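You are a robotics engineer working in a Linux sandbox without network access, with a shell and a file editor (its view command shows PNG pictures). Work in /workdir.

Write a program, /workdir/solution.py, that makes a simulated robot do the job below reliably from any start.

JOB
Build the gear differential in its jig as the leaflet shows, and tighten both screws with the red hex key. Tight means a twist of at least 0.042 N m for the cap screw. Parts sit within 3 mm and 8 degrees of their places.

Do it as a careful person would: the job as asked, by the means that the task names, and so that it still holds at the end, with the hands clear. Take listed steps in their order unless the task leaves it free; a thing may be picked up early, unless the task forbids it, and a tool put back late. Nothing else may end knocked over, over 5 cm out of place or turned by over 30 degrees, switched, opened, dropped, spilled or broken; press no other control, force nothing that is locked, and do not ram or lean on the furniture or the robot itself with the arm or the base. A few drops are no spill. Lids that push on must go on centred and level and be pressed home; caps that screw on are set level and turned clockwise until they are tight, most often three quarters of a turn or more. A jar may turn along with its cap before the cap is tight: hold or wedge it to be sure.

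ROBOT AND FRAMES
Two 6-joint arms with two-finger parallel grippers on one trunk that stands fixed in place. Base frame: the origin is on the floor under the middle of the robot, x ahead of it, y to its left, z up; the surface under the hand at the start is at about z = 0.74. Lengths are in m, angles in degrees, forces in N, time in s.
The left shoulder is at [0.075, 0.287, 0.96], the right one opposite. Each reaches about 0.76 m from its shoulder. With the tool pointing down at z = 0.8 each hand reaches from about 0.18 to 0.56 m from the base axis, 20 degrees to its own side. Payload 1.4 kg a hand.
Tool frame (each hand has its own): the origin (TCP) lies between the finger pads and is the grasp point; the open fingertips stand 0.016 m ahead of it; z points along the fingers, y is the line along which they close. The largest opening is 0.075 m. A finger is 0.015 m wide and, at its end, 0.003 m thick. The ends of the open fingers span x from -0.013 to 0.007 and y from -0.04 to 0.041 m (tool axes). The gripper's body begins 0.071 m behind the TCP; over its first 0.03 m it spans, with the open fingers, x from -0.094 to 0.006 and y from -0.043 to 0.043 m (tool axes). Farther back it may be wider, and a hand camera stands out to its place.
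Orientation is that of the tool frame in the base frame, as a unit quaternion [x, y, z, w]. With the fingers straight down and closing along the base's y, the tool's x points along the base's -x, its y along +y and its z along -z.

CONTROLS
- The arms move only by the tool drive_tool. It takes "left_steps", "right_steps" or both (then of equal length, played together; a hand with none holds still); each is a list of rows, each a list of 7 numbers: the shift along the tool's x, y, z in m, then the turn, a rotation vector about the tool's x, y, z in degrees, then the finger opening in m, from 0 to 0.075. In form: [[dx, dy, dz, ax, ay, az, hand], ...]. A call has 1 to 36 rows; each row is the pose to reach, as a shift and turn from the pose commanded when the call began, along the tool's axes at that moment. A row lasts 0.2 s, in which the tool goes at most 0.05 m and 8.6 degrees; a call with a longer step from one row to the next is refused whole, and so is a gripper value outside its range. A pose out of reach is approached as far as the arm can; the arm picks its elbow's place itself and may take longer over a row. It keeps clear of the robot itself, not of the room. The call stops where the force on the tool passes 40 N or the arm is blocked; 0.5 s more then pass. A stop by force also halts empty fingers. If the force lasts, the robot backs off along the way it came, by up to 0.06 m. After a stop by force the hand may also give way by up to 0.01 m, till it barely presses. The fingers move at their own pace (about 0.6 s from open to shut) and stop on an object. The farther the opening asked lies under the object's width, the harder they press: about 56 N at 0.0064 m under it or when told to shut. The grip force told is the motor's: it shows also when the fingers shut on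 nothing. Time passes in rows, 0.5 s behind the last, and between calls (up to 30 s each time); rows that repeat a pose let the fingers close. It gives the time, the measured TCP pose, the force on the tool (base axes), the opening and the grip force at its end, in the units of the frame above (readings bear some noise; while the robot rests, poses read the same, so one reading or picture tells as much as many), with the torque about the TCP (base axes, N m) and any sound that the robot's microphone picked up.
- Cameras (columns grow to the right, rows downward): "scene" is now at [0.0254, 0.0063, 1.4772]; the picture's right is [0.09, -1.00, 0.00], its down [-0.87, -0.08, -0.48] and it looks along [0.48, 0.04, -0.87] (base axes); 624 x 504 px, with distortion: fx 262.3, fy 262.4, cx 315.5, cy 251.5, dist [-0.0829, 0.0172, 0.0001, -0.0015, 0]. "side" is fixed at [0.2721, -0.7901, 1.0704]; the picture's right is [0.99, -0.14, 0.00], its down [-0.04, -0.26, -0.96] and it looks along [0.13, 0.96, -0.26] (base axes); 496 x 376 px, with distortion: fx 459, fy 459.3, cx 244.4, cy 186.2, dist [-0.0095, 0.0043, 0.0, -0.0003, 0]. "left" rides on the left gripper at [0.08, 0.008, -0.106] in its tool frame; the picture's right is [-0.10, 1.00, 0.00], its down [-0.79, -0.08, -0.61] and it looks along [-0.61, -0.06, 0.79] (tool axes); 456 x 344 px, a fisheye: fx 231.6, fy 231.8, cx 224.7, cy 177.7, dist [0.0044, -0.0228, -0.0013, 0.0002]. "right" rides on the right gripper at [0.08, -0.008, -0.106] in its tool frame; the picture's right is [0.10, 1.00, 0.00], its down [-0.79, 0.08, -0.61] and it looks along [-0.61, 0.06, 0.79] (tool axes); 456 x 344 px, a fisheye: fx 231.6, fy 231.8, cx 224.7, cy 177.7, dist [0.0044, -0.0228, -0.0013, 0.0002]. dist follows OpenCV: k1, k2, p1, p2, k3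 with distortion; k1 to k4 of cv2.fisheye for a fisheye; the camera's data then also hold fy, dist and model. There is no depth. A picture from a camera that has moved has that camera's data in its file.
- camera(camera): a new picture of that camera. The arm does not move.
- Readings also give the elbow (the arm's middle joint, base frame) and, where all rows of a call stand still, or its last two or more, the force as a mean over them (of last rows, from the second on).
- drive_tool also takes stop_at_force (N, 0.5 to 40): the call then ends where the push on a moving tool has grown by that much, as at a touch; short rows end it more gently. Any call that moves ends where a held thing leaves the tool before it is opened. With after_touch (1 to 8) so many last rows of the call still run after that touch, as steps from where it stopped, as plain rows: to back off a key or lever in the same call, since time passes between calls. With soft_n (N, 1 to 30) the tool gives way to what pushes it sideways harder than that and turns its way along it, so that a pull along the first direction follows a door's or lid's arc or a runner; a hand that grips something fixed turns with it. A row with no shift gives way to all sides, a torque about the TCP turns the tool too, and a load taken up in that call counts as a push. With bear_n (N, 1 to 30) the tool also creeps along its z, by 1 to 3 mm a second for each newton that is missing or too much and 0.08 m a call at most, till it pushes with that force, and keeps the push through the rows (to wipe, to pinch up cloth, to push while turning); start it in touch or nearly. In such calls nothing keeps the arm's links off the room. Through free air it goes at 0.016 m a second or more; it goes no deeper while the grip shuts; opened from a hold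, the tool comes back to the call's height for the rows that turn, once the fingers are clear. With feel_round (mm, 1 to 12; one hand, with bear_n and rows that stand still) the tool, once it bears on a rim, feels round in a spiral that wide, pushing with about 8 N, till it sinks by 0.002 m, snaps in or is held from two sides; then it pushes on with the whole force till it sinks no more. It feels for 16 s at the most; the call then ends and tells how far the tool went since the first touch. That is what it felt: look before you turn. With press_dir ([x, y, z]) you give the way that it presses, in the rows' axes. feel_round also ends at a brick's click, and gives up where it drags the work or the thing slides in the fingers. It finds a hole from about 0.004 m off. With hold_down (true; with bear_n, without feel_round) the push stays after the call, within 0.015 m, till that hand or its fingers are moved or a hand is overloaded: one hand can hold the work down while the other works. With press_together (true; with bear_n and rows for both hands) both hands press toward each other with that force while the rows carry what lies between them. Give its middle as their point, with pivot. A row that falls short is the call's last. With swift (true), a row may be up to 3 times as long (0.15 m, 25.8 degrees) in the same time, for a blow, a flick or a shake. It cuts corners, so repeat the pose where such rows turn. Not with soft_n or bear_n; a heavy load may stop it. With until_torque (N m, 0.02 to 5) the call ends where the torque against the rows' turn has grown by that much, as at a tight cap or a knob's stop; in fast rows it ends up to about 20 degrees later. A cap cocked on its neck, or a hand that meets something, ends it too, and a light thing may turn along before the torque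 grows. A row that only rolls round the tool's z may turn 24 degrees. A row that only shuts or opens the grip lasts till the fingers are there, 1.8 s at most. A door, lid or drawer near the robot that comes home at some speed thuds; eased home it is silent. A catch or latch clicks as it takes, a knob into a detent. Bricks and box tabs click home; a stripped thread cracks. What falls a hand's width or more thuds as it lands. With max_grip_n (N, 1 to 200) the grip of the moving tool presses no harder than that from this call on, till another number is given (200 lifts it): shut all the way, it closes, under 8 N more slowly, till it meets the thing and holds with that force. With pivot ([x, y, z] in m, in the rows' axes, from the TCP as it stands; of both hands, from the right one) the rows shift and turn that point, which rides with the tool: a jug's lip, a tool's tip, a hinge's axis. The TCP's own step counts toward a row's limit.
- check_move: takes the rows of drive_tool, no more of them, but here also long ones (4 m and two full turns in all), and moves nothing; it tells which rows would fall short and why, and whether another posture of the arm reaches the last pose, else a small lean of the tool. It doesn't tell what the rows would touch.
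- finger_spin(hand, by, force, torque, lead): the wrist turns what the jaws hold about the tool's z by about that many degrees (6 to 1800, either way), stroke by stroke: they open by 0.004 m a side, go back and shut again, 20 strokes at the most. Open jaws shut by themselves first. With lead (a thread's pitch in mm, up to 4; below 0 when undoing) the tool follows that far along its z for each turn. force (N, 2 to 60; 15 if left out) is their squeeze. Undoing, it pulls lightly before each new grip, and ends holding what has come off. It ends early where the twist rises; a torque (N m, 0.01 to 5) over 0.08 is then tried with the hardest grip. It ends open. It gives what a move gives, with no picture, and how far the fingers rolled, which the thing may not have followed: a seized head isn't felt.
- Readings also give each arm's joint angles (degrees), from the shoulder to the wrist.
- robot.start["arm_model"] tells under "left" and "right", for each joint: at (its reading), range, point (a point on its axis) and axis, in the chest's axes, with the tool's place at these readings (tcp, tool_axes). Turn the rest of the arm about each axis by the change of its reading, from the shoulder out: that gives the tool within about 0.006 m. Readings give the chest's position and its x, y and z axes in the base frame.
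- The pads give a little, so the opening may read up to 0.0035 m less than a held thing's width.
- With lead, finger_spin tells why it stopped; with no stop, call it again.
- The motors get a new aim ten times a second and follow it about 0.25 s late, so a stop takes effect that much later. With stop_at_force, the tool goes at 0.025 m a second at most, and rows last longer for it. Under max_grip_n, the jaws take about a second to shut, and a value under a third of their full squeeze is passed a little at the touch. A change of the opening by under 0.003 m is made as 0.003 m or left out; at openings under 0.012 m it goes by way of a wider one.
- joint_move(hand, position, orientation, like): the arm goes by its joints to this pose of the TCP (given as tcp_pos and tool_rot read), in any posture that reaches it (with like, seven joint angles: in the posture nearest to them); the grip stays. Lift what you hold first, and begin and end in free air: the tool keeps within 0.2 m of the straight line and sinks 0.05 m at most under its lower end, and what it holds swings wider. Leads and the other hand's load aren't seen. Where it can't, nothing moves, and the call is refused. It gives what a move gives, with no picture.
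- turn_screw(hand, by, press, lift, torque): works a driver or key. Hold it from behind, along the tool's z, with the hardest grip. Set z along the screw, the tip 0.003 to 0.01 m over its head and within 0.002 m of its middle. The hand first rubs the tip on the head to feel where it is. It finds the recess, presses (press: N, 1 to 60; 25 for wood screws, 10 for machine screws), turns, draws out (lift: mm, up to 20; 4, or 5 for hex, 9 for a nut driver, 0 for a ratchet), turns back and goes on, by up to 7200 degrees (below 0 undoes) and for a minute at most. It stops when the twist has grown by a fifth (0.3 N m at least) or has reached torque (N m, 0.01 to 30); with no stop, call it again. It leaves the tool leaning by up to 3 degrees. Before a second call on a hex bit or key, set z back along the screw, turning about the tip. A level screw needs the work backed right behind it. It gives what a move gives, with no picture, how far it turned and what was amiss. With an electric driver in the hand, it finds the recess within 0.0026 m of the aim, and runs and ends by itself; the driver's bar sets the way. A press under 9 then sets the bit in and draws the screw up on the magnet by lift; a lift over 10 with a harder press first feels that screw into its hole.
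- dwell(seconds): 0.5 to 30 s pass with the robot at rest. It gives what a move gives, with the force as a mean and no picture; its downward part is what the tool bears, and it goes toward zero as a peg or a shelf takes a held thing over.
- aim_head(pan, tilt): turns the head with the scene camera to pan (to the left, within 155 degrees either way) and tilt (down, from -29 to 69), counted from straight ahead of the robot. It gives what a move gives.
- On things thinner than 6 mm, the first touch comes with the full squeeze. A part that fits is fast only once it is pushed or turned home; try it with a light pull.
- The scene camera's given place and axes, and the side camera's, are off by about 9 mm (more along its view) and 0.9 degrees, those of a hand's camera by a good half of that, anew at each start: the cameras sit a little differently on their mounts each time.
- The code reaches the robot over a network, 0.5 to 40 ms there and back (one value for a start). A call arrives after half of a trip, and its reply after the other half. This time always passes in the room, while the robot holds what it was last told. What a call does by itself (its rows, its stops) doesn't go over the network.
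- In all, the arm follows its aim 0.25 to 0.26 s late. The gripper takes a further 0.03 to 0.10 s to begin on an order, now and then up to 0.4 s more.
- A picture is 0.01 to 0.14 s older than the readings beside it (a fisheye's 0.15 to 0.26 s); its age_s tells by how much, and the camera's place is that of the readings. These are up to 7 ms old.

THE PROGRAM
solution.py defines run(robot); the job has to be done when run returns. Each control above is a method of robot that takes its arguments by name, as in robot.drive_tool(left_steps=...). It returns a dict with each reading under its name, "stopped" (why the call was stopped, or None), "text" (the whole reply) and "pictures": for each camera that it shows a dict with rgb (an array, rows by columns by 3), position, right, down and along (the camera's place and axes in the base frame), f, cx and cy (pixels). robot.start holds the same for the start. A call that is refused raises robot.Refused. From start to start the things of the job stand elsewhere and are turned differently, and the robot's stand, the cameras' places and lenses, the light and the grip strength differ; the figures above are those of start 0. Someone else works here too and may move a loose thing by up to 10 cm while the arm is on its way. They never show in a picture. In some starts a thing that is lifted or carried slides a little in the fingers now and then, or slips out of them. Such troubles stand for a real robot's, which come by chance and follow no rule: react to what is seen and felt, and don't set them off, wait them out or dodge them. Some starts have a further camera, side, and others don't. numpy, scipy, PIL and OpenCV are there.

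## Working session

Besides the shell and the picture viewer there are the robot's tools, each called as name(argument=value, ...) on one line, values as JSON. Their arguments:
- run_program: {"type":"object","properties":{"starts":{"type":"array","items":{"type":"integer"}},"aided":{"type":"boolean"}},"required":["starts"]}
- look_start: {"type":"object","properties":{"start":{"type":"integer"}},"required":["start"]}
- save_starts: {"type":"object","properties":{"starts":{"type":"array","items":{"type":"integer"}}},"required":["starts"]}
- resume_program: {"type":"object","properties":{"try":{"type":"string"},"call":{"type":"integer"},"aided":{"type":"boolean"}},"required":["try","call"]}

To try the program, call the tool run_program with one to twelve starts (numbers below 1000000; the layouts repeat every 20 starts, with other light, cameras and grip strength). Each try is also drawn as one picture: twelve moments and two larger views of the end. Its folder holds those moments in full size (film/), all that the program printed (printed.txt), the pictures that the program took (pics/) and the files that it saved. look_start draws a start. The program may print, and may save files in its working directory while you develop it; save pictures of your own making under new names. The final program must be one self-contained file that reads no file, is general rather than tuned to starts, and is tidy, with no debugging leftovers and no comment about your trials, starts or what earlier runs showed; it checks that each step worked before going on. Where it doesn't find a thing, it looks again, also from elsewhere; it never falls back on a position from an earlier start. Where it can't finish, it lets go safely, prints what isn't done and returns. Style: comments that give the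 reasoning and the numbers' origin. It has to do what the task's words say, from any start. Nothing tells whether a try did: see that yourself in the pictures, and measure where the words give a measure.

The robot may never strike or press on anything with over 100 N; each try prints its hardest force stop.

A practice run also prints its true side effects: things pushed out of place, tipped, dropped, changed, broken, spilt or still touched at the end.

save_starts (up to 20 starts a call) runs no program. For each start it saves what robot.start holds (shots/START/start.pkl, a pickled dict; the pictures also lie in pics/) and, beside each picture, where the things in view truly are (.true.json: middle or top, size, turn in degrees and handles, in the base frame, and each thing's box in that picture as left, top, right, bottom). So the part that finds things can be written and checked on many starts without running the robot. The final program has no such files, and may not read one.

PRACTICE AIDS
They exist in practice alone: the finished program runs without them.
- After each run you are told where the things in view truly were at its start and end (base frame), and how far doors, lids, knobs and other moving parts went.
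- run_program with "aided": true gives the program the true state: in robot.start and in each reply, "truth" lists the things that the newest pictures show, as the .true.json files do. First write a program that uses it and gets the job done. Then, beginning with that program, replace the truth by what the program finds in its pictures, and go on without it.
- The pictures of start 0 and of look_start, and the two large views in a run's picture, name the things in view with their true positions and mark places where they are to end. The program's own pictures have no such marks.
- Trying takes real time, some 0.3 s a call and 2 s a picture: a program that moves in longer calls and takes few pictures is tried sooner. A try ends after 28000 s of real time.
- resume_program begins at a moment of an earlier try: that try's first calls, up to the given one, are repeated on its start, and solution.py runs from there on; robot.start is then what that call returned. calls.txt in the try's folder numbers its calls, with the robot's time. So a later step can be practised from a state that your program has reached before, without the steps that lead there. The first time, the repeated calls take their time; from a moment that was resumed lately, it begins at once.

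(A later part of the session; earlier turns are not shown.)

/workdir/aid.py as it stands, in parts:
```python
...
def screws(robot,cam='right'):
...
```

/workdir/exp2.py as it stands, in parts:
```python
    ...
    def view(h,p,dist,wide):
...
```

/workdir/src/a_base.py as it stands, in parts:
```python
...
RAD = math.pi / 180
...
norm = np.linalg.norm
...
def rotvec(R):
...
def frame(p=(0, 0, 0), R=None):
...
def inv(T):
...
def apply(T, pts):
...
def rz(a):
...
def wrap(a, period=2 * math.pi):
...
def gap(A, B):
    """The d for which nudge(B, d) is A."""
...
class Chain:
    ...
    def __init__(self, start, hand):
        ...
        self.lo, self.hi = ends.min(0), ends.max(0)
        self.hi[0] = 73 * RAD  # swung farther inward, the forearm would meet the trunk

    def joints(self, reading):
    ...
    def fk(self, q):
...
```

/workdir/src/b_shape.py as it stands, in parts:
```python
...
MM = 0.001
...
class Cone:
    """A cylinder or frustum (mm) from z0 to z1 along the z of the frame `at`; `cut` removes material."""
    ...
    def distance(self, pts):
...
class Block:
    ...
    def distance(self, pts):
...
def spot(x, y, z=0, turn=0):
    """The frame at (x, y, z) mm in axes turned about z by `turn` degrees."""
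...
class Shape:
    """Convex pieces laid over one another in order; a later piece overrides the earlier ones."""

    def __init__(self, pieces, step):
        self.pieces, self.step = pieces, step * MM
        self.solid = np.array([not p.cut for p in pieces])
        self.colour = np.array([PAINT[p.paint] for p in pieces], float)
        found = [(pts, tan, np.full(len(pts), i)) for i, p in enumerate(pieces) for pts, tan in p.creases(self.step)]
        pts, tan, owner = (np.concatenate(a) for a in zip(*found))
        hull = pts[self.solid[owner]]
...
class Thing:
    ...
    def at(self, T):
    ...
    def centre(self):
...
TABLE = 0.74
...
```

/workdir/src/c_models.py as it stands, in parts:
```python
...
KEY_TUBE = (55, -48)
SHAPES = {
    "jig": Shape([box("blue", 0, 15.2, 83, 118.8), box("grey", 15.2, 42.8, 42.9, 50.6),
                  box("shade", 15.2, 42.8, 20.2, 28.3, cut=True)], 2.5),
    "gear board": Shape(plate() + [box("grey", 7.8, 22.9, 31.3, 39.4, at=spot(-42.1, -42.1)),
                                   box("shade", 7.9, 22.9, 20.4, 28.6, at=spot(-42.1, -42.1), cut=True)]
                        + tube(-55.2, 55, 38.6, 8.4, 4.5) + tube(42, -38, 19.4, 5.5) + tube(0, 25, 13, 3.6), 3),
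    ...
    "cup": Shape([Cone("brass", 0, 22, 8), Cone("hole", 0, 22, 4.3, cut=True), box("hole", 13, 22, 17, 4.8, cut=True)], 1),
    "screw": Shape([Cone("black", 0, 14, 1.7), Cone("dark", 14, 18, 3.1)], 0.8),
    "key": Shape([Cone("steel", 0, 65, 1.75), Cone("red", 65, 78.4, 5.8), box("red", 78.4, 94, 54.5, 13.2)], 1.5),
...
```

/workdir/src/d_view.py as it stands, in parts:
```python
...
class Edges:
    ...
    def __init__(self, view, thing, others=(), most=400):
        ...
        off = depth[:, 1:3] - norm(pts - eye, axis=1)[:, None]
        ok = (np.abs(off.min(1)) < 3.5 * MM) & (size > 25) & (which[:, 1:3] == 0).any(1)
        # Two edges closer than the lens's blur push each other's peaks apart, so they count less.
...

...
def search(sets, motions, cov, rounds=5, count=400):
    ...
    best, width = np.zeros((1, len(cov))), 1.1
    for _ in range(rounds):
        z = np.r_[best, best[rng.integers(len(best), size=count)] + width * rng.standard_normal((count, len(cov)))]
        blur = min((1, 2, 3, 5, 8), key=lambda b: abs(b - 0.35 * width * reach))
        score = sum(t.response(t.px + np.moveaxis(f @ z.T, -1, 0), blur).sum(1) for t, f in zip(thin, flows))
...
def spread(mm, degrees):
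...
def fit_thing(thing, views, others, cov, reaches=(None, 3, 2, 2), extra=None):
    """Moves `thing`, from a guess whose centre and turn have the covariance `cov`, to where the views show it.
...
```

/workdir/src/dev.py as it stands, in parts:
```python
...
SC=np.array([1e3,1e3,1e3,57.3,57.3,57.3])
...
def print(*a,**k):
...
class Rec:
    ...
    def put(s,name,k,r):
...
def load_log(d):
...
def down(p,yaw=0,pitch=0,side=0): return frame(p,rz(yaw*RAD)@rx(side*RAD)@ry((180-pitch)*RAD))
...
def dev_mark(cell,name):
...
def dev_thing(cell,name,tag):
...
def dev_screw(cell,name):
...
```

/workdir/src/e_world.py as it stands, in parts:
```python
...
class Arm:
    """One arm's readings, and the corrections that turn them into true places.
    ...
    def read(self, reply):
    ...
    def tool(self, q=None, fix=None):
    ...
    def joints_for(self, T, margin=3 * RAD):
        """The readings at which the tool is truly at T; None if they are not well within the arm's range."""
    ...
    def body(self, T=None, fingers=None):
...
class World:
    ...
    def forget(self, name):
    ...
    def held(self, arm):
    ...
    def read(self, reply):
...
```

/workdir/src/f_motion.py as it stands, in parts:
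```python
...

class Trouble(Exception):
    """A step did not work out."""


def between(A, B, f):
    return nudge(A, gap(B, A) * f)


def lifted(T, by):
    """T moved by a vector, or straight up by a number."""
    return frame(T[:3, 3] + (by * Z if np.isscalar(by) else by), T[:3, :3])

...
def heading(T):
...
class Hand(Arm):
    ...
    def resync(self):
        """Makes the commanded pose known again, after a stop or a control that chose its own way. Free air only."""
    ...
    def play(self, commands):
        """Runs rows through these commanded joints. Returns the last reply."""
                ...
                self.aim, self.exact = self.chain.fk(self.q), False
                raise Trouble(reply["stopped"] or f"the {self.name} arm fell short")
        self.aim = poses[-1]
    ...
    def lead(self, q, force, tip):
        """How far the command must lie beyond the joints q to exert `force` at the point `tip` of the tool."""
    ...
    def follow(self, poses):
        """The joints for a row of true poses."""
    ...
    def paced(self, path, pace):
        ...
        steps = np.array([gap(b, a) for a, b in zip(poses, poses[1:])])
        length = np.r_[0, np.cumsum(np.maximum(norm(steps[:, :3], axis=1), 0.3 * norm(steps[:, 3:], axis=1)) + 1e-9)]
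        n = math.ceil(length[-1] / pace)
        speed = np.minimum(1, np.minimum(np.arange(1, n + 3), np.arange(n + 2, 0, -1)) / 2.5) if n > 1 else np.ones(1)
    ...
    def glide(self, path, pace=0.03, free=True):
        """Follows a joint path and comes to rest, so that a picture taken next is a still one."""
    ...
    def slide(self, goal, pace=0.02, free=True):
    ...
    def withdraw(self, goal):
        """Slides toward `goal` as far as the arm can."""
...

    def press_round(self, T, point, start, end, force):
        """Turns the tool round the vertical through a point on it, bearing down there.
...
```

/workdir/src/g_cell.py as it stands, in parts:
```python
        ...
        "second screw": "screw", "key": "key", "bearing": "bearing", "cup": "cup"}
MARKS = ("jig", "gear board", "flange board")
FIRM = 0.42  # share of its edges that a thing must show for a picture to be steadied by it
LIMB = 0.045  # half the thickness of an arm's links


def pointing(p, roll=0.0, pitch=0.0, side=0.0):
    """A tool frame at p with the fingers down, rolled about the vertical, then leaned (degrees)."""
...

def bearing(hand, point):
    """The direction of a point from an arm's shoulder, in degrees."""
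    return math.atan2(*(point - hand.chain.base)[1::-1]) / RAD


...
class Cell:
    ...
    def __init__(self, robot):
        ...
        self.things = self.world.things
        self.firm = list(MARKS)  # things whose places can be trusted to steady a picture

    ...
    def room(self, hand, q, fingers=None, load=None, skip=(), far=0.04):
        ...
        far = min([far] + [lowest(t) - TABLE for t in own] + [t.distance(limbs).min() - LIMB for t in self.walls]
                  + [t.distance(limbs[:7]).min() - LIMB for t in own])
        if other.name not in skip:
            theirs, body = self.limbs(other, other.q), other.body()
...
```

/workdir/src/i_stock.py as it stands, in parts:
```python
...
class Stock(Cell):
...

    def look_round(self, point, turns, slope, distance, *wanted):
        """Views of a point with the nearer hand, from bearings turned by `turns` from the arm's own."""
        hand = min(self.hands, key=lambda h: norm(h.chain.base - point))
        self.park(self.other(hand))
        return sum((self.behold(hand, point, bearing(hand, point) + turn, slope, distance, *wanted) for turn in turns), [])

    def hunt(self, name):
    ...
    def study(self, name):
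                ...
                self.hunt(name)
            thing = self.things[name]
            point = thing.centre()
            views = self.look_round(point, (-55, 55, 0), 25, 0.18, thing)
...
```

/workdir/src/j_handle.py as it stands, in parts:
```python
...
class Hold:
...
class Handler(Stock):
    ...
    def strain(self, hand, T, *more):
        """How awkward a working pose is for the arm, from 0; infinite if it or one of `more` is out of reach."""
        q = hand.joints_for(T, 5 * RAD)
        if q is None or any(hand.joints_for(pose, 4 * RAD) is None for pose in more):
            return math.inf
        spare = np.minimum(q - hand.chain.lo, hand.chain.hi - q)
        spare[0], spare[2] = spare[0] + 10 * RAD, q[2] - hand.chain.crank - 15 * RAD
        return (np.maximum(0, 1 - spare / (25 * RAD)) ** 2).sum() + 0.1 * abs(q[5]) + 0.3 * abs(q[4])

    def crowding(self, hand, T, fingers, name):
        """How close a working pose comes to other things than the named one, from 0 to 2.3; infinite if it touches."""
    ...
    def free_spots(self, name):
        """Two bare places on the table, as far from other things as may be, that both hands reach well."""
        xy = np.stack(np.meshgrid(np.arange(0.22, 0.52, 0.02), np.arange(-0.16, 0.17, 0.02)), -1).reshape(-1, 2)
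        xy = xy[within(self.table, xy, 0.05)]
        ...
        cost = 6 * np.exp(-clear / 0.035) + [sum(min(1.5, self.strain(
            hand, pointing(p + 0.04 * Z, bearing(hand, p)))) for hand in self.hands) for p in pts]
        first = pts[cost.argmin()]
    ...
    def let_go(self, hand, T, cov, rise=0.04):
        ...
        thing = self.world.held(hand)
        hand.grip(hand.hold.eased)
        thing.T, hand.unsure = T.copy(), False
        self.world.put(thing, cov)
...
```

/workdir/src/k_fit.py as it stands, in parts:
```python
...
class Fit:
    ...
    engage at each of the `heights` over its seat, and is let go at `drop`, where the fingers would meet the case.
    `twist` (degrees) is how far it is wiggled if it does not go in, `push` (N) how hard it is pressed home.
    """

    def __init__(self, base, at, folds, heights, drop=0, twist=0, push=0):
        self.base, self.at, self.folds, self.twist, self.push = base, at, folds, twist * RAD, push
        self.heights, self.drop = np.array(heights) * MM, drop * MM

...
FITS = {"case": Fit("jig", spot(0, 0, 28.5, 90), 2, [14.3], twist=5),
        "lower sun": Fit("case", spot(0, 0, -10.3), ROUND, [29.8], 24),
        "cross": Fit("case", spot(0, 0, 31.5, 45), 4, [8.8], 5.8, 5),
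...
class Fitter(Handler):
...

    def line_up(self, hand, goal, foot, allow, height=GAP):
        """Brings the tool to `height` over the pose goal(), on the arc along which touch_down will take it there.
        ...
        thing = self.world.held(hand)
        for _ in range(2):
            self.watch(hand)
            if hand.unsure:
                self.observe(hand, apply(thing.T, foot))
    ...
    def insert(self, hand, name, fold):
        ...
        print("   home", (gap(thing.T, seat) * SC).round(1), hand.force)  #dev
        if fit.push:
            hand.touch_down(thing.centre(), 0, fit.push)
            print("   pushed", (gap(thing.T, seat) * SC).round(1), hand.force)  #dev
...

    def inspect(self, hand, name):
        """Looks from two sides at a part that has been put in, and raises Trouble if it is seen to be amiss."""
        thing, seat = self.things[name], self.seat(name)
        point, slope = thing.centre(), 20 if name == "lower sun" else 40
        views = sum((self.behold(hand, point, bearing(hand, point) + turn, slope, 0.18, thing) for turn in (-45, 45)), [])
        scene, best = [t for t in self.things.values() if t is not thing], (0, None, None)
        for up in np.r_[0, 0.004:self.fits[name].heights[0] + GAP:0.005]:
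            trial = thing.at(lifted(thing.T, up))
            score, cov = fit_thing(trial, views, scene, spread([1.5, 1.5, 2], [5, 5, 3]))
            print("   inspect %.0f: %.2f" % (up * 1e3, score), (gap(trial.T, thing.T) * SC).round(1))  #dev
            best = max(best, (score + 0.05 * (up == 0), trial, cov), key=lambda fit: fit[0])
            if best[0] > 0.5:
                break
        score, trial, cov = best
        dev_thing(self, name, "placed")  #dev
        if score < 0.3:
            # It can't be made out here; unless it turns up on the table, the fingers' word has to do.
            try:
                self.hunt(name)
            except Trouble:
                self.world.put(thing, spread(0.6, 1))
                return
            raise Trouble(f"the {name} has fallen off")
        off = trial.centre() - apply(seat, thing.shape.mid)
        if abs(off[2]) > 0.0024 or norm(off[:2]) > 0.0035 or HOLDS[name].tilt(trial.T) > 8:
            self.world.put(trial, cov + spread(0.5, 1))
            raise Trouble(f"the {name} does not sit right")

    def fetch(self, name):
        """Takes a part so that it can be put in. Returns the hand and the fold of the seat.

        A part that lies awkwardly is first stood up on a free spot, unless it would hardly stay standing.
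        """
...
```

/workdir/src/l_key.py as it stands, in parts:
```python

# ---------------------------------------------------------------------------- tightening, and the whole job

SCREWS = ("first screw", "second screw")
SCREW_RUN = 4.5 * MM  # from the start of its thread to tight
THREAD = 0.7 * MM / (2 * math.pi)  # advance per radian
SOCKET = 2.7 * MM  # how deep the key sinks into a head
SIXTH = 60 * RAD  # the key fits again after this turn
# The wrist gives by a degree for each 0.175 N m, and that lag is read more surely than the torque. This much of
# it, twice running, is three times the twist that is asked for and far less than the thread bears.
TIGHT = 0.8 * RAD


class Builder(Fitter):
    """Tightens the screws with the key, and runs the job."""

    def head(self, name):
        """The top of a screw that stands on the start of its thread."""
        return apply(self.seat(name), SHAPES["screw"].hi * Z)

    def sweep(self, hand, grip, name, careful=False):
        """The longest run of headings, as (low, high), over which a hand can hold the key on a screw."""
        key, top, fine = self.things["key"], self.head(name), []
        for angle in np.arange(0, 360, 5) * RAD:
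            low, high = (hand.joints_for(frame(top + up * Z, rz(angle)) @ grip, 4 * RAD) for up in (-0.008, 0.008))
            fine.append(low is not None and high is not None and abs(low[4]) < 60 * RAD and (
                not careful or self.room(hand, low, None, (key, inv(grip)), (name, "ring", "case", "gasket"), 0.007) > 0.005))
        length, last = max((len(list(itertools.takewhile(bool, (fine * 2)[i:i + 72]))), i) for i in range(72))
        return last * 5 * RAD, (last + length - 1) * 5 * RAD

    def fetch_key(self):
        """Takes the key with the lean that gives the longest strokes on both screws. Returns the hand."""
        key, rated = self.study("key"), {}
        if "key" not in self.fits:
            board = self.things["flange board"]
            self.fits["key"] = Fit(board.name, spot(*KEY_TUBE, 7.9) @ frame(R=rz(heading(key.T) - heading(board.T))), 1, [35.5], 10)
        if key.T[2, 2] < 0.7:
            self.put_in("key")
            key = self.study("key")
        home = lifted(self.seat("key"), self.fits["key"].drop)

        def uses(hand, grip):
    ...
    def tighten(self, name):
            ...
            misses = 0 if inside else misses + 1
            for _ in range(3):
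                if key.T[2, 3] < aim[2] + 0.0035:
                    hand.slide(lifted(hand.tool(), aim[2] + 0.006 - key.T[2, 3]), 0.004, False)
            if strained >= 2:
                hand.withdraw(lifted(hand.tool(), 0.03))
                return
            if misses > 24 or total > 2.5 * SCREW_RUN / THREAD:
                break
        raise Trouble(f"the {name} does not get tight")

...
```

```bash
cd /workdir && for s in 61 62 66; do echo == $s; awk '/CHECKPOINT ring/{f=1} /CHECKPOINT second screw/{f=0} f' runs/033_start$s/out.txt | grep -E "hover|touch|down|home|observed|^plan|THING.*placed|trying" | sed -E 's/ +/ /g; s/\[ /[/g' | awk '/hover/{printf "%s %s %s %s %s |", $1,$2,$3,$4,$5; next} /^ touch/{printf " t %s %s %s |",$2,$3,$4; next} /^ down/{printf " d %s %s %s %s %s\n",$2,$3,$4,$5,$6; next} {print}' | cut -c1-150 | head -48; done; grep -m3 -h "out of reach" runs/033_start67/out.txt | cut -c1-300
```

```text
== 61
plan first screw right 0.71 [-1. 18. 138. 25. -2. 60.] [52. 54. 59. 67. -3. -37.] 0.023 lean 0 [0. 0. 13.] to [354. 56. 806.] tilt 0
hover 0 [0.7 0.4 12.4 | t [-0.4 -1.6 6.6 | d [0.1 -0.5 7.1 -0.2 -0.
 observed [0.3 -0.8 1. 0.2 -0.5 0. ] at point [0.3 -0.8 1. ]
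hover 1 [0.6 0.4 12.9 | t [-0.3 -0.7 4.4 | d [0.5 -0. 0.8 -0.2 0.
 home [-0.3 0.6 0.4 -0.2 -0. -0.2] [0.2 0.5 0.5]
 THING first screw placed [355. 42. 814.5] tilt 0 yaw 150 | truth [0. 1. 0.5] tilt 0 yaw 18
plan second screw left 1.01 [-51. 69. 43. 66. 2. -97.] [-50. 45. 74. 59. 2. 40.] 0.023 lean 0 [0. -0. 13.] to [353. 11. 806.] tilt 0
hover 0 [0.7 -0.8 12.2 | t [-0.8 0.3 6.6 | d [-0.1 0.4 7.3 -0.2 -0.2
 observed [-0. 2.6 3.4 -0. 0.3 0. ] at point [-0. 2.6 3.4]
hover 1 [0.6 -0.7 11.5 | t [0.2 -0.3 9.9 | d [0.9 -0.2 10.2 -0. -0.3
hover 2 [1.1 -0.4 10.8 | t [0.7 -0.5 9.5 | d [1.1 -0.4 10.1 -0.1 -0.5
hover 3 [0. -1.1 12.9 | t [-0.6 -0.6 9.7 | d [-0.3 -0.7 10.4 0.1 -0.4
hover 4 [0.6 -0. 11.8 | t [-1.7 1.9 2.9 | d [-0.5 1.2 1.2 0.3 0.
 home [0.1 1. 1. 0.5 0.2 0. ] [-0.4 -0.6 1.4]
 THING second screw placed [354.6 -1.9 814.6] tilt 0 yaw -135 | truth [0.4 -0.1 0.4] tilt 0 yaw 51
the second screw does not sit right; trying again
plan second screw left 1.22 [-47. 37. 87. 47. 8. 42.] [-50. 45. 74. 59. 2. 40.] 0.023 lean 0 [0. -0. 13.] to [353. 12. 806.] tilt 0
hover 0 [0.5 -0.8 12.9 | t [-1. 0.9 3.9 | d [0.2 0.9 3.1 0.2 0.2
 home [0.2 0.8 2.4 0.2 0.2 -0. ] [-1.2 1.8 0.3]
 THING second screw placed [354.9 -1.6 814.7] tilt 0 yaw -135 | truth [0.1 -0.4 0.3] tilt 0 yaw 52
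the second screw does not sit right; trying again
plan second screw left 1.25 [-51. 38. 86. 53. 2. 68.] [-50. 45. 74. 59. 2. 39.] 0.023 lean 0 [0. 0. 13.] to [354. 12. 806.] tilt 0
hover 0 [0.9 -0.5 12.2 | t [0.6 -0.9 10.9 | d [1.2 -0.9 11.4 -0.2 -0.2
 observed [-0.1 1.1 1.5 0.2 -0. 0. ] at point [-0.1 1.1 1.5]
hover 1 [0.1 0.6 13.6 | t [-1.7 2.6 5.2 | d [0.1 0.2 4. 0.3 0.1
 home [0.2 0.4 3.4 0.3 0.3 0.1] [-1.6 -0.6 2. ]
 THING second screw placed [355.3 -2.1 814.5] tilt 0 yaw -104 | truth [-0.3 -0.9 0.5] tilt 0 yaw 80
== 62
plan first screw right 0.66 [-13. 23. 129. 29. -1. 49.] [48. 44. 76. 60. -2. -40.] 0.023 lean 0 [0. 0. 13.] to [363. -1. 806.] tilt 0
hover 0 [0.7 0.6 11.3 | t [-0.7 -0.8 5.8 | d [-1. -0.7 1.3 -0.3 0.2
 home [-0.5 -0.5 1.1 -0.2 0.1 -0. ] [-1.8 -1.9 -0.2]
 THING first screw placed [354.7 -7.8 814.7] tilt 0 yaw 150 | truth [1.3 -0.2 2.3] tilt 14 yaw -123 BAD
plan second screw right 1.48 [26. 42. 98. 41. -1. -2.] [33. 31. 100. 50. -1. 95.] 0.023 lean 0 [0. -0. 13.] to [363. -45. 806.] tilt 0
hover 0 [0.8 0.2 11.9 | t [-0.8 -0.9 5.6 | d [0.5 -0.3 2. 0.1 0.
 home [0.5 0.1 -1.3 0.2 0.1 -0.2] [-0.2 -0.3 1.6]
 THING second screw placed [354.6 -52.2 814.7] tilt 0 yaw -90 | truth [0.4 -0.8 0.3] tilt 0 yaw 159
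the second screw does not sit right; trying again
plan second screw left 1.01 [-53. 46. 71. 54. 2. 35.] [-54. 56. 54. 68. 1. 35.] 0.023 lean 0 [0. 0. 13.] to [363. -46. 806.] tilt 0
the second screw is no longer where it was; trying again
plan second screw left 1.47 [-55. 40. 82. 47. 2. 63.] [-54. 56. 54. 68. 1. 35.] 0.023 lean 0 [0. -0. 13.] to [363. -46. 805.] tilt 0
the grip on the second screw failed; trying again
plan second screw left 1.93 [-52. 44. 73. 50. -1. 7.] [-55. 54. 57. 67. 1. 49.] 0.023 lean 0 [3. 0. 14.2] to [362. -46. 805.] tilt 0
the grip on the second screw failed; trying again
no grip on the second screw; trying again
== 66
plan first screw left 2.73 [-31. 73. 37. 52. -7. -13.] [-20. 36. 91. 43. 15. 56.] 0.023 lean 20 [0. 0. 13.] to [441. 160. 806.] tilt 0
hover 0 [0.8 -0.2 11.8 | t [-1.7 0.8 4.9 | d [-1.1 -0.2 2.7 0.1 0.1
 home [0.1 0.4 -0.8 -0.1 -0. -0.3] [-0.5 -0.1 1. ]
 THING first screw placed [455.1 143. 814.5] tilt 0 yaw -61 | truth [-0.1 -0. 0.5] tilt 0 yaw -140
plan second screw right 2.64 [21. 28. 123. 5. 3. 4.] [44. 61. 46. 50. -12. -30.] 0.023 lean 25 [0. 0. 13.] to [441. 115. 806.] tilt 0
 observed [-0.2 0.8 -0.3 0.2 0.9 -0. ] at point [-0.2 0.8 -0.3]
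hover 0 [1.3 -0.1 13.2 | t [1.4 -1.3 10.8 | d [1.7 -0.2 11.2 0.6 -0.1
 observed [-0.1 0.4 0.3 0.8 0.3 0. ] at point [-0.1 0.4 0.3]
hover 1 [3.1 -2.2 12.2 | t [3.2 -2.5 11.2 | d [3.6 -0.8 11.4 0.1 -1.
hover 2 [2.8 -0.3 12.3 | t [2.9 -0.9 11.2 | d [2.8 0.3 11.4 0.5 -0.5
hover 3 [0.4 -0.3 12.4 | t [0.9 -1.6 11. | d [1.4 -0.6 11.5 0.4 -0.2
hover 4 [2. 0.1 12.3 | t [1.8 -0.2 11.3 | d [2.4 0.9 11.7 0.5 -0.2
hover 5 [0.9 -0.6 11.8 | t [-0.1 -2.8 4.3 | d [0.5 -2.5 4.5 0.1 0.2
 home [0. -1.5 4.4 0.2 0.3 -0.4] [-3. -2.5 0.6]
 THING second screw placed [455.1 98.2 814.5] tilt 0 yaw 60 | truth [-0.1 -0.2 0.5] tilt 0 yaw 114
  [36 drive_tool]  | left hand out of reach, approached as far as the arm can: row 17 (row 17: the arm would meet the robot's body; short by 0.004 m and 2.0 degrees) ; left joints allow a turn about the tool's z of: [40.0
  [43 drive_tool]  | left hand out of reach, approached as far as the arm can: row 16 (row 16: the arm would meet the robot's body; short by 0.011 m and 3.0 degrees) ; left joints allow a turn about the tool's z of: [10.0
  [52 drive_tool]  | left hand out of reach, approached as far as the arm can: row 30 (row 30: the arm would meet the robot's body; short by 0.004 m and 3.0 degrees) ; left joints allow a turn about the tool's z of: [0.0,
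```

```bash
cd /workdir && cp -r src src_ctx6 && python3 - <<'E'
import re
def sub(f,a,b,n=1):
    s=open('src/'+f).read();assert s.count(a)>=1,(f,a);open('src/'+f,'w').write(s.replace(a,b,n))
sub('a_base.py','''        self.hi[0] = 73 * RAD  # swung farther inward, the forearm would meet the trunk
''','''        # Swung farther inward, the forearm would meet the trunk.
        (self.hi if hand == "right" else self.lo)[0] = -math.copysign(75 * RAD, self.base[1])
''')
sub('f_motion.py','''        length = np.r_[0, np.cumsum(np.maximum(norm(steps[:, :3], axis=1), 0.3 * norm(steps[:, 3:], axis=1)) + 1e-9)]
''','''        # A nearly stretched arm begins to swing if its elbow is hurried, so the elbow's way counts for more there.
        elbow = 0.2 * np.abs(np.diff(path[:, 2])) / np.sin((path[1:, 2] - self.chain.crank).clip(0.1, math.pi / 2))
        length = np.max([norm(steps[:, :3], axis=1), 0.3 * norm(steps[:, 3:], axis=1), elbow], 0)
        length = np.r_[0, np.cumsum(length + 1e-9)]
''')
sub('f_motion.py','''    def press_round(self''','''    def stir(self, point, push, force):
        """Bears down on a point of the tool with `force`, while a sideways `push` goes round and round it."""
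        q, tip = self.q, apply(inv(self.tool()), point)
        pushes = [push * rz(a * RAD) @ X for a in range(0, 541, 45)] + [0, 0]
        self.play([q + self.lead(q, side - force * Z, tip) for side in pushes])

    def press_round(self''')
sub('g_cell.py','''LIMB = 0.045  # half the thickness of an arm's links
''','''LIMB = 0.045  # half the thickness of an arm's links
# The robot won't be sent within x = 0.167, z = 0.86 of its own stand; commands lead the tool by another 12 mm.
STAND = np.array([0.178, 0.875])
''')
sub('g_cell.py','''                  + [t.distance(limbs[:7]).min() - LIMB for t in own])
''','''                  + [(t.distance(limbs[:7]) - 0.012 * (np.arange(7) < 4)).min() - LIMB for t in own])
        if T[0, 3] < 0.4:
            told = hand.body(hand.chain.fk(q), fingers)
            far = min([far] + [5 * (apply(t.T, t.shape.skin)[:, ::2] - self.stand).max(1).min() for t in told])
''')
sub('g_cell.py','''        self.firm = list(MARKS)''','''        self.stand = STAND.copy()
        self.firm = list(MARKS)''')
sub('j_handle.py','''        q = hand.joints_for(T, 5 * RAD)
        if q is None or any(hand.joints_for(pose, 4 * RAD) is None for pose in more):
            return math.inf
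        spare = np.minimum(q - hand.chain.lo, hand.chain.hi - q)
        spare[0], spare[2] = spare[0] + 10 * RAD, q[2] - hand.chain.crank - 15 * RAD
        return (np.maximum(0, 1 - spare / (25 * RAD)) ** 2).sum() + 0.1 * abs(q[5]) + 0.3 * abs(q[4])
''','''        q = hand.joints_for(T, 5 * RAD)
        others = [hand.joints_for(pose, 4 * RAD) for pose in more] if q is not None else [None]
        if any(other is None for other in others):
            return math.inf
        spare = np.minimum(q - hand.chain.lo, hand.chain.hi - q)
        spare[0], spare[2] = spare[0] + 10 * RAD, min(joints[2] for joints in [q] + others) - hand.chain.crank - 18 * RAD
        return np.maximum(0, 1 - spare / (25 * RAD)) ** 2 @ [1, 1, 1.3, 1, 1, 1] + 0.1 * abs(q[5]) + 0.3 * abs(q[4])
''')
sub('j_handle.py','np.arange(0.22, 0.52, 0.02)','np.arange(0.25, 0.52, 0.02)')
sub('j_handle.py','''        hand.grip(hand.hold.eased)
        thing.T, hand.unsure''','''        for _ in range(3):
            hand.grip(hand.hold.eased)
            if hand.opening > hand.hold.eased - 0.0012:
                break
            # Fingertips that can't open are inside a bore and would lift what is round them, so they rise a little first.
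            print("   blocked", hand.opening)  #dev
            hand.grip(max(0, hand.hold.width - 0.004))
            hand.withdraw(lifted(hand.tool(), 0.003))
        thing.T, hand.unsure''')
sub('k_fit.py','ROUND, [29.8], 24)','ROUND, [29.8], 25.3)')
E
python3 - <<'E'
import sys;sys.path.insert(0,'/workdir')
import os;os.chdir('/workdir')
from lib import *
for run in ('033_start61','033_start62','033_start66','033_start64','032_start72'):
    L=load_log('runs/'+run);o=[]
    for n,k,r,_ in L:
        if n=='drive_tool' and 'max_grip_n' in k:
            h='left' if 'left_steps' in k else 'right';c=k[h+'_steps'][-1][6]
            if c>0: o.append('%.1f%+.1f'%(c*1e3,(r[h+'_opening']-c)*1e3))
    print(run,' '.join(o))
a=Arm(L[0][2],'left');print(a.chain.lo/RAD,a.chain.hi/RAD);a=Arm(L[0][2],'right');print(a.chain.lo/RAD,a.chain.hi/RAD)
E
cat lib.py
```

```text
033_start61 60.0+0.2 34.0+0.3 33.8-0.1 14.0-0.4 60.2+0.3 25.4-0.2 14.0+0.3 14.0-0.1 14.0-0.1 14.0+0.3
033_start62 60.0+0.1 34.0+0.3 33.8-0.1 14.0-0.4 60.2-0.4 25.4+0.1 14.0+0.1 14.0+0.1 22.6+0.5 22.6+0.5
033_start66 60.0+0.0 60.0-0.2 34.0-0.5 33.8-0.0 14.0-0.4 60.2-0.4 60.2-0.2 25.4+0.3 25.4-0.4 25.4+0.3 14.0+0.5 14.0+0.3
033_start64 60.0+0.3 60.0-0.1 34.0-5.5 33.8-0.1 14.0-0.3 60.2+0.5 25.4+0.1 25.4-0.2 14.0+0.1 14.0+0.4 22.6+0.3
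032_start72 
[ -75.  -88.    2.  -88.  -88. -118.] [148. 118. 175.  88.  88. 118.]
[-148.  -88.    2.  -88.  -88. -118.] [ 75. 118. 175.  88.  88. 118.]
import glob,os,sys,pickle
for _f in sorted(glob.glob('/workdir/src/[a-z]_*.py'))+['/workdir/src/dev.py']: exec(compile(open(_f).read(),_f,'exec'))
from mont import mont
def overlay(v,things,others=(),k=2,box=None,gamma=1):
    im=v.rgb[:,:,::-1].copy()
    if gamma!=1: im=((im/255.)**gamma*255).astype(np.uint8)
    x0,y0,x1,y1=box if box is not None else (0,0,im.shape[1],im.shape[0])
    M=np.array([[k,0,-k*x0+(k-1)/2],[0,k,-k*y0+(k-1)/2]],float)
    im=cv2.warpAffine(im,M,(int((x1-x0)*k),int((y1-y0)*k)),flags=cv2.INTER_CUBIC)
    for t in things:
        e=Edges(v,t,list(others)+list(things),most=3000)
        for p,n in zip(e.px@M[:,:2].T+M[:,2],e.n):
            d=np.array([n[1],-n[0]])*0.8
            cv2.line(im,tuple(np.int32((p-d)*16)),tuple(np.int32((p+d)*16)),(255,0,255),1,cv2.LINE_AA,4)
    return im
def around(v,p,r):
    c=v.project(np.array(p,float));w=r/norm(p-v.T[:3,3])*v.f[0];return (c[0]-w,c[1]-w,c[0]+w,c[1]+w)
def crop(v,things,p,r,size=300,others=(),gamma=1):
    b=around(v,p,r);return cv2.resize(overlay(v,things,others,size/(b[2]-b[0]),b,gamma),(size,size))
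```

```bash
cd /workdir && python3 - <<'E'
def sub(f,a,b,n=1):
    s=open('src/'+f).read();assert s.count(a)>=1,(f,a);open('src/'+f,'w').write(s.replace(a,b,n))
sub('f_motion.py','''class Trouble(Exception):
    """A step did not work out."""
''','''class Trouble(Exception):
    """A step did not work out."""


class TooNear(Trouble):
    """The robot would not go that near its own body."""


class Spoilt(Trouble):
    """What was built has come apart, so trying the step again is of no use."""
''')
sub('f_motion.py','''                raise Trouble(reply["stopped"] or f"the {self.name} arm fell short")''','''                kind = TooNear if "robot's body" in reply["text"] else Trouble
                raise kind(reply["stopped"] or f"the {self.name} arm fell short")''')
sub('b_shape.py','''    """Convex pieces laid over one another in order; a later piece overrides the earlier ones."""

    def __init__(self, pieces, step):
        self.pieces, self.step = pieces, step * MM
''','''    """Convex pieces laid over one another in order; a later piece overrides the earlier ones.

    Its edges are sampled every `step` mm, and looked for where their colour step is over `contrast`.
    """

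    def __init__(self, pieces, step, contrast=25):
        self.pieces, self.step, self.contrast = pieces, step * MM, contrast
''')
sub('d_view.py','(size > 25)','(size > thing.shape.contrast)')
sub('c_models.py','Cone("dark", 14, 18, 3.1)], 0.8)','Cone("dark", 14, 18, 3.1)], 0.8, 70)')
sub('g_cell.py','''MARKS = ("jig", "gear board", "flange board")
''','''MARKS = ("jig", "gear board", "flange board")
SCREWS = ("first screw", "second screw")
''')
sub('g_cell.py','''def bearing(hand, point):
    """The direction of a point from an arm's shoulder, in degrees."""
    return math.atan2(*(point - hand.chain.base)[1::-1]) / RAD
''','''def bearing(origin, point):
    """The direction of one point from another, in degrees."""
    return math.atan2(*(point - origin)[1::-1]) / RAD
''')
sub('j_handle.py','bearing(hand, p)','bearing(hand.chain.base, p)')
sub('i_stock.py','''    def look_round(self, point, turns, slope, distance, *wanted):
        """Views of a point with the nearer hand, from bearings turned by `turns` from the arm's own."""
        hand = min(self.hands, key=lambda h: norm(h.chain.base - point))
        self.park(self.other(hand))
        return sum((self.behold(hand, point, bearing(hand, point) + turn, slope, distance, *wanted) for turn in turns), [])
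''','''    def look_round(self, point, turns, slope, distance, *wanted, hand=None):
        """Views of a point with the given or the nearer hand, from bearings turned by `turns` from the arm's own."""
        hand = hand or min(self.hands, key=lambda h: norm(h.chain.base - point))
        course = bearing(hand.chain.base, point)
        if any(thing.name in SCREWS for thing in wanted) and point[2] > TABLE + 0.06:
            # On the dark ring a screw's head stands out only when it is seen outward, across the ring's edge.
            course, slope = bearing(self.things["ring"].centre(), point), 55
            hand = min(self.hands, key=lambda h: abs(wrap(bearing(h.chain.base, point) - course, 360)))
        self.park(self.other(hand))
        return sum((self.behold(hand, point, course + turn, slope, distance, *wanted) for turn in turns), [])
''')
sub('k_fit.py','''    `twist` (degrees) is how far it is wiggled if it does not go in, `push` (N) how hard it is pressed home.
    """

    def __init__(self, base, at, folds, heights, drop=0, twist=0, push=0):
        self.base, self.at, self.folds, self.twist, self.push = base, at, folds, twist * RAD, push
''','''    `twist` (degrees) is how far it is wiggled if it does not go in, `push` (N) how hard it is pressed home.
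    """

    def __init__(self, base, at, folds, heights, drop=0, twist=0, push=0):
        self.base, self.at, self.folds, self.twist, self.push = base, at, folds, twist * RAD, push
''')
sub('k_fit.py','''        if fit.push:
''','''        if name in SCREWS:
            # A screw's tip tends to stay on the edge of the gasket's hole, 2.3 mm short of the thread.
            hand.stir(thing.T[:3, 3], 3, 3)
            print("   stirred", (gap(thing.T, seat) * SC).round(1), hand.force)  #dev
            hand.touch_down(thing.centre(), 0, 0)
        if fit.push:
''')
s=open('src/k_fit.py').read()
a=s.index('    def inspect(');b=s.index('    def fetch(')
s=s[:a]+'''    def inspect(self, hand, name):
        """Looks from two sides at a part that has been put in, and raises Trouble if it is seen to be amiss."""
        thing, seat = self.things[name], self.seat(name)
        views = self.look_round(thing.centre(), (-40, 40), 20 if name == "lower sun" else 40, 0.18, thing, hand=hand)
        if name not in ("case", "key") and sum(view.scores.get("case", 1) < 0.12 for view in views) > 1:
            raise Spoilt("the case has left the jig")
        # Only a screw's head shows, which tells nothing of its tilt; but a screw that leans has its head off.
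        loose = spread(1.5, 0.01) if name in SCREWS else spread([1.5, 1.5, 2], [5, 5, 3])
        scene, best = [t for t in self.things.values() if t is not thing], (0, None, None)
        for up in np.r_[0, 0.004:self.fits[name].heights[0] + GAP:0.005]:
            trial = thing.at(lifted(thing.T, up))
            score, cov = fit_thing(trial, views, scene, loose)
            print("   inspect %.0f: %.2f" % (up * 1e3, score), (gap(trial.T, thing.T) * SC).round(1), "off", ((trial.centre() - apply(self.seat(name), thing.shape.mid)) * 1e3).round(1))  #dev
            best = max(best, (score + 0.05 * (up == 0), trial, cov), key=lambda fit: fit[0])
            if best[0] > 0.5:
                break
        score, trial, cov = best
        dev_thing(self, name, "placed")  #dev
        if score < 0.3:
            # It can't be made out here; unless it turns up on the table, the fingers' word has to do.
            try:
                self.hunt(name)
            except Trouble:
                self.world.put(thing, spread(0.6, 1))
                return
            raise Trouble(f"the {name} has fallen off")
        off = trial.centre() - apply(self.seat(name), thing.shape.mid)
        if abs(off[2]) > 0.0024 or norm(off[:2]) > (0.0022 if name in SCREWS else 0.0035) or HOLDS[name].tilt(trial.T) > 8:
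            self.world.put(trial, cov + spread(0.5, 1))
            raise Trouble(f"the {name} does not sit right")

'''+s[b:]
s=s.replace('thing, seat = self.things[name], self.seat(name)\n        views = self.look_round','thing = self.things[name]\n        views = self.look_round')
open('src/k_fit.py','w').write(s)

open('src/l_key.py','w').write('''

# ---------------------------------------------------------------------------- tightening

SCREW_RUN = 4.5 * MM  # from the start of its thread to tight
THREAD = 0.7 * MM / (2 * math.pi)  # advance per radian
SOCKET = 2.7 * MM  # how deep the key sinks into a head
YIELD = 1.8 * MM  # how much lower than it is a key reads while the soft arm presses it on
SIXTH = 60 * RAD  # the key fits again after this turn
PLAY = 4 * RAD  # added to a stroke for the key's play in the socket
# The wrist gives by a degree for each 0.175 N m, and that lag is read more surely than the torque. This much of
# it, twice running, is four times the twist that is asked for and a third of what the thread bears.
TIGHT = 1.1 * RAD


class Thread:
    """What has been felt of one screw, counted from where its head should be before it is run down."""

    def __init__(self):
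        self.head = -YIELD * Z  # where the key reads when it bears on the middle of the head
        self.lags = []  # (heading, lag) of the turning key; a loose screw leaves only the arm's own friction
        self.strained = 0  # how often in a row the lag has been that of a tight screw

    def usual(self, angle):
        near = [lag for at, lag in self.lags if abs(wrap(at - angle)) < 16 * RAD]
        return min(np.median(near), 0.8 * RAD) if len(near) > 2 else 0.3 * RAD


class Tightener(Fitter):
    """Works the screws with the key: strokes, with the key lifted out and turned back between them."""

    def __init__(self, robot):
        super().__init__(robot)
        self.threads = {name: Thread() for name in SCREWS}

    def head(self, name):
        """The top of a screw that stands on the start of its thread."""
        return apply(self.seat(name), SHAPES["screw"].hi * Z)

    def sweep(self, hand, grip, name, careful=False):
        """The headings (start, end) of the longest stroke of whole sixths that a hand can make on a screw, or None."""
        key, top, fine = self.things["key"], self.head(name), []
        skip = name, "ring", "case", "gasket", "left", "right"
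        for angle in np.arange(0, 360, 5) * RAD:
            low, high = (hand.joints_for(frame(top + up * Z, rz(angle)) @ grip, 4 * RAD) for up in (-0.008, 0.008))
            fine.append(low is not None and high is not None and abs(low[4]) < 60 * RAD
                        and (not careful or self.room(hand, low, None, (key, inv(grip)), skip, 0.007) > 0.005))
        count, first = max((len(list(itertools.takewhile(bool, (fine * 2)[i:i + 72]))), i) for i in range(72))
        middle, half = (first + (count - 1) / 2) * 5 * RAD, ((count - 1) // 12 * SIXTH + PLAY) / 2
        return (middle + half, middle - half) if count > 12 else None

    def key_hand(self):
        return self.world.grips["key"][0] if "key" in self.world.grips else None

    def fetch_key(self):
        """Takes the key with the lean that gives the longest strokes on both screws. Returns the hand."""
        key, rated = self.study("key"), {}
        if "key" not in self.fits:
            board = self.things["flange board"]
            self.fits["key"] = Fit(board.name, spot(*KEY_TUBE, 7.9) @ frame(R=rz(heading(key.T) - heading(board.T))), 1, [35.5], 10)
        if key.T[2, 2] < 0.7:
            self.put_in("key")
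            key = self.study("key")
        home = lifted(self.seat("key"), self.fits["key"].drop)

        def uses(hand, grip):
            way = hand, *grip[2, :3].round(3)
            if way not in rated:
                strokes = [self.sweep(hand, grip, name) for name in SCREWS]
                rated[way] = sum(3 / (start - end) for start, end in strokes) if all(strokes) else math.inf
            cost = rated[way] + self.strain(hand, home @ grip, lifted(home @ grip, 0.045))
            return [(cost, home)] * int(cost < math.inf)

        plan = self.plan(key, uses)
        if plan is None:
            raise Trouble("no grip on the key reaches the screws")
        self.take(key, plan)
        return plan.hand

    def return_key(self):
        hand = self.key_hand()
        if hand:
            self.insert(hand, "key", 0)
            self.inspect(hand, "key")
        else:
            self.put_in("key")

    def keyed(self, hand, tip, angle):
        """The tool's pose with the key upright, at that heading and with its tip at that point."""
        return frame(tip, rz(angle)) @ inv(self.load(hand)[1])

    def lag(self, hand, angle):
        """How far the key is short of a heading.

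        A tip that is held to one side also turns the wrist, but not about the line from the tip to the wrist.
        """
        key = self.things["key"]
        line = apply(hand.tool(), -hand.chain.tip) - key.T[:3, 3]
        return rotvec(key.T[:3, :3] @ rz(-angle)) @ line / line[2]

    def stroke(self, hand, name, aim, angle, end):
        """Sets the key down at `aim` and turns it from one heading to another, or until the screw is tight.

        Bearing on the head, the key drops into the socket once their flats agree. Returns whether it did.
        """
        key, thread, origin = self.things["key"], self.threads[name], self.head(name)
        hand.touch_down(key.T[:3, 3], key.T[2, 3] - aim[2], 3)
        # The key is on the head or in its socket, and the head is at most a stroke's advance lower than before.
        top = max(key.T[2, 3] - origin[2], thread.head[2] - THREAD * (angle - end) - 0.1 * MM, -YIELD - SCREW_RUN - 0.7 * MM)
        thread.head[2], start, step, inside, lags = top, angle, 0, False, []
        while True:
            off = key.T[:3, 3] - origin - thread.head
            if off[2] < -SOCKET - 2.3 * MM or norm((key.T[:3, 3] - aim)[:2]) > 5 * MM:
                print("    beside", (off * 1e3).round(1))  #dev
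                inside = False
                break
            if off[2] < -0.66 * SOCKET and not inside:
                inside = True
                # The arm's errors change as it turns, so only an early drop tells where to aim next time.
                thread.head[:2] += 0.6 * off[:2] * (start - angle < 65 * RAD)
            if step:
                lags.append((angle, self.lag(hand, angle)))
                excess = lags[-1][1] - thread.usual(angle)
                thread.strained = thread.strained + 1 if excess > TIGHT else 0 if inside else thread.strained
                step = 12 * RAD if excess > TIGHT / 2 else 31 * RAD
            print("    %4.0f" % (angle / RAD), (off * 1e3).round(1), "lag %.2f ex %.2f" % (lags[-1][1] / RAD, excess / RAD) if lags else "top %.1f" % (top * 1e3), "in" * int(inside), hand.force, hand.torque)  #dev
            if thread.strained > 1 or angle < end + PLAY + RAD:
                break
            step = step or 31 * RAD
            step = angle - end if angle - step < end + PLAY + RAD else step
            tip = np.r_[aim[:2], key.T[2, 3]]
            hand.press_round(self.keyed(hand, tip, angle), tip, 0, -step, 4 if inside else 3)
            angle -= step
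        thread.lags += lags
        thread.depth = origin[2] - key.T[2, 3]
        # The twist is taken off before the key is drawn, or it would lift the case with it.
        hand.press_round(hand.tool(), key.T[:3, 3], 0, 2 * RAD + 3 * np.clip(self.lag(hand, angle), 0, 2.5 * RAD), 0)
        for _ in range(3):
            if key.T[2, 3] < origin[2] + top + 0.0035:
                hand.slide(lifted(hand.tool(), origin[2] + top + 0.006 - key.T[2, 3]), 0.004, False)
        self.unsettle()
        return inside

    def tighten(self, name):
        """Runs a screw down until it is tight. Strokes of whole sixths find the socket as the last one left it."""
        hand = self.key_hand() or self.fetch_key()
        key, thread, ends = self.things["key"], self.threads[name], self.sweep(hand, inv(self.load(hand)[1]), name, True)
        if ends is None:
            raise Trouble(f"there is no room to turn the {name}")
        print("sweep", name, hand.name, np.round(np.array(ends) / RAD))  #dev
        middle, misses, thread.strained = np.mean(ends), 0, 0
        low, high = (self.keyed(hand, self.head(name) + up * Z, middle) for up in (0.008, 0.035))
        self.park(self.other(hand))
        self.travel(hand, low if hand.joints_for(high) is None else high)
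        self.watch(hand)
        hand.slide(low, 0.01)
        self.observe(hand, self.head(name) + 0.03 * Z)
        for count in range(int(2.5 * SCREW_RUN / THREAD / (ends[0] - ends[1])) + 2 * len(OFFERS)):
            def aim():
                return self.head(name) + thread.head + OFFERS[misses % len(OFFERS)]

            angles = np.linspace(middle + wrap(heading(key.T) - middle), ends[0], 30)
            hand.glide(hand.follow(self.keyed(hand, aim() + 0.006 * Z, angle) for angle in angles), 0.04)
            if misses % 5 == 4:
                hand.unsure, thread.head[:2] = True, 0
            self.line_up(hand, lambda: self.keyed(hand, aim(), ends[0]), np.zeros(3),
                         np.r_[0.25 * MM, 0.25 * MM, 0.7 * MM, RAD, RAD, 2.5 * RAD], 3.3 * MM, 1 if count and not misses else 2)
            print(" stroke %d miss %d" % (count, misses), "head", (thread.head * 1e3).round(1), "hover", ((key.T[:3, 3] - aim()) * 1e3).round(1))  #dev
            misses = 0 if self.stroke(hand, name, aim(), *ends) else misses + 1
            dev_screw(self, name)  #dev
            if thread.strained > 1 or misses > len(OFFERS):
                break
        hand.withdraw(lifted(hand.tool(), 0.03))
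        # A screw that is tight has gone down its run; 3 mm are allowed for the readings.
        if thread.strained < 2 or thread.depth < YIELD + SCREW_RUN + SOCKET - 0.003:
            raise Trouble(f"the {name} does not get tight")
        self.things[name].T = lifted(self.things[name].T, -SCREW_RUN)
''')
open('src/m_job.py','w').write('''

# ---------------------------------------------------------------------------- the whole job

class Builder(Tightener):
    """Takes the leaflet's steps in their order, and each again after a mishap."""

    def steps(self):
        names = list(FITS)
        return ([(name, self.put_in, name) for name in names[:8]] + [(name + " tight", self.tighten, name) for name in SCREWS]
                + [("key back", self.return_key)] + [(name, self.put_in, name) for name in names[8:]])

    def recover(self):
        """After a mishap: forgets what is lost, gets the hands clear, and puts down what is held but the key."""
        for hand in self.hands:
            thing = self.world.held(hand)
            if thing and not hand.hold.has(hand.opening):
                self.last_seen[thing.name] = thing.centre()
                self.world.forget(thing.name)
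                hand.grip(hand.hold.eased)
            if not hand.exact:
                hand.resync()
            if hand.tool()[2, 3] < 0.93:
                hand.withdraw(lifted(hand.tool(), 0.04) if self.world.held(hand) else backed(hand.tool(), 0.04))
        self.unsettle()
        for hand in self.hands:
            if self.world.held(hand) and hand is not self.key_hand():
                self.put_aside(hand)

    def attempt(self, step, *arguments):
        self.tried = []
        for count in range(ATTEMPTS):
            try:
                if count:
                    self.recover()
                return step(*arguments)
            except Trouble as trouble:
                if isinstance(trouble, Spoilt) or count == ATTEMPTS - 1:
                    raise
                self.stand += 0.008 * isinstance(trouble, TooNear)
                print(f"{trouble}; trying again")

    def build(self):
        if self.table is None:
            self.attempt(self.take_stock)
            dev_mark(self, "stock")  #dev
        for title, *step in self.steps():
            if title not in self.done:
                self.attempt(*step)
                self.done.append(title)
                dev_mark(self, title)  #dev

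    def tidy(self):
        """Leaves nothing in the hands and takes them clear, as far as each of these steps can be done."""
        def stow_key(way):
            if self.key_hand():
                self.recover()
                way()

        steps = [self.recover, lambda: stow_key(self.return_key), lambda: stow_key(lambda: self.put_aside(self.key_hand()))]
        for step in steps + [lambda: self.park(self.left), lambda: self.park(self.right)]:
            try:
                step()
            except Trouble as trouble:
                print(trouble)


ATTEMPTS = 6


def run(robot):
    builder = Builder(robot)
    try:
        builder.build()
    except Trouble as trouble:
        print(f"Stopped, as {trouble}. Not done:", ", ".join(step[0] for step in builder.steps() if step[0] not in builder.done))
    builder.tidy()
''')
sub('k_fit.py','''    def line_up(self, hand, goal, foot, allow, height=GAP):''','''    def line_up(self, hand, goal, foot, allow, height=GAP, rounds=2):''')
sub('k_fit.py','''        for _ in range(2):
            self.watch(hand)
            if hand.unsure''','''        for _ in range(rounds):
            self.watch(hand)
            if hand.unsure''')
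sub('l_key.py','''        self.strained = 0  # how often in a row the lag has been that of a tight screw
''','''        self.strained = 0  # how often in a row the lag has been that of a tight screw
        self.depth = 0  # how far down the key was at the end of the last stroke
''')
E
cat go.py; sed -n 1,200p ft.sh
```

```text
_run=run
def run(robot):
    import traceback
    try: _run(Rec(robot))
    except Exception: print(traceback.format_exc());raise
export OMP_NUM_THREADS=1 OPENBLAS_NUM_THREADS=1; (python3 t18.py 0 1 2 3 4 > /tmp/f1.txt 2>&1 &  python3 t18.py 5 6 7 8 9 > /tmp/f2.txt 2>&1; wait); cat /tmp/f1.txt /tmp/f2.txt | grep -E "RES|Error|line" | grep -E "BAD|MISS|Error|line"
```

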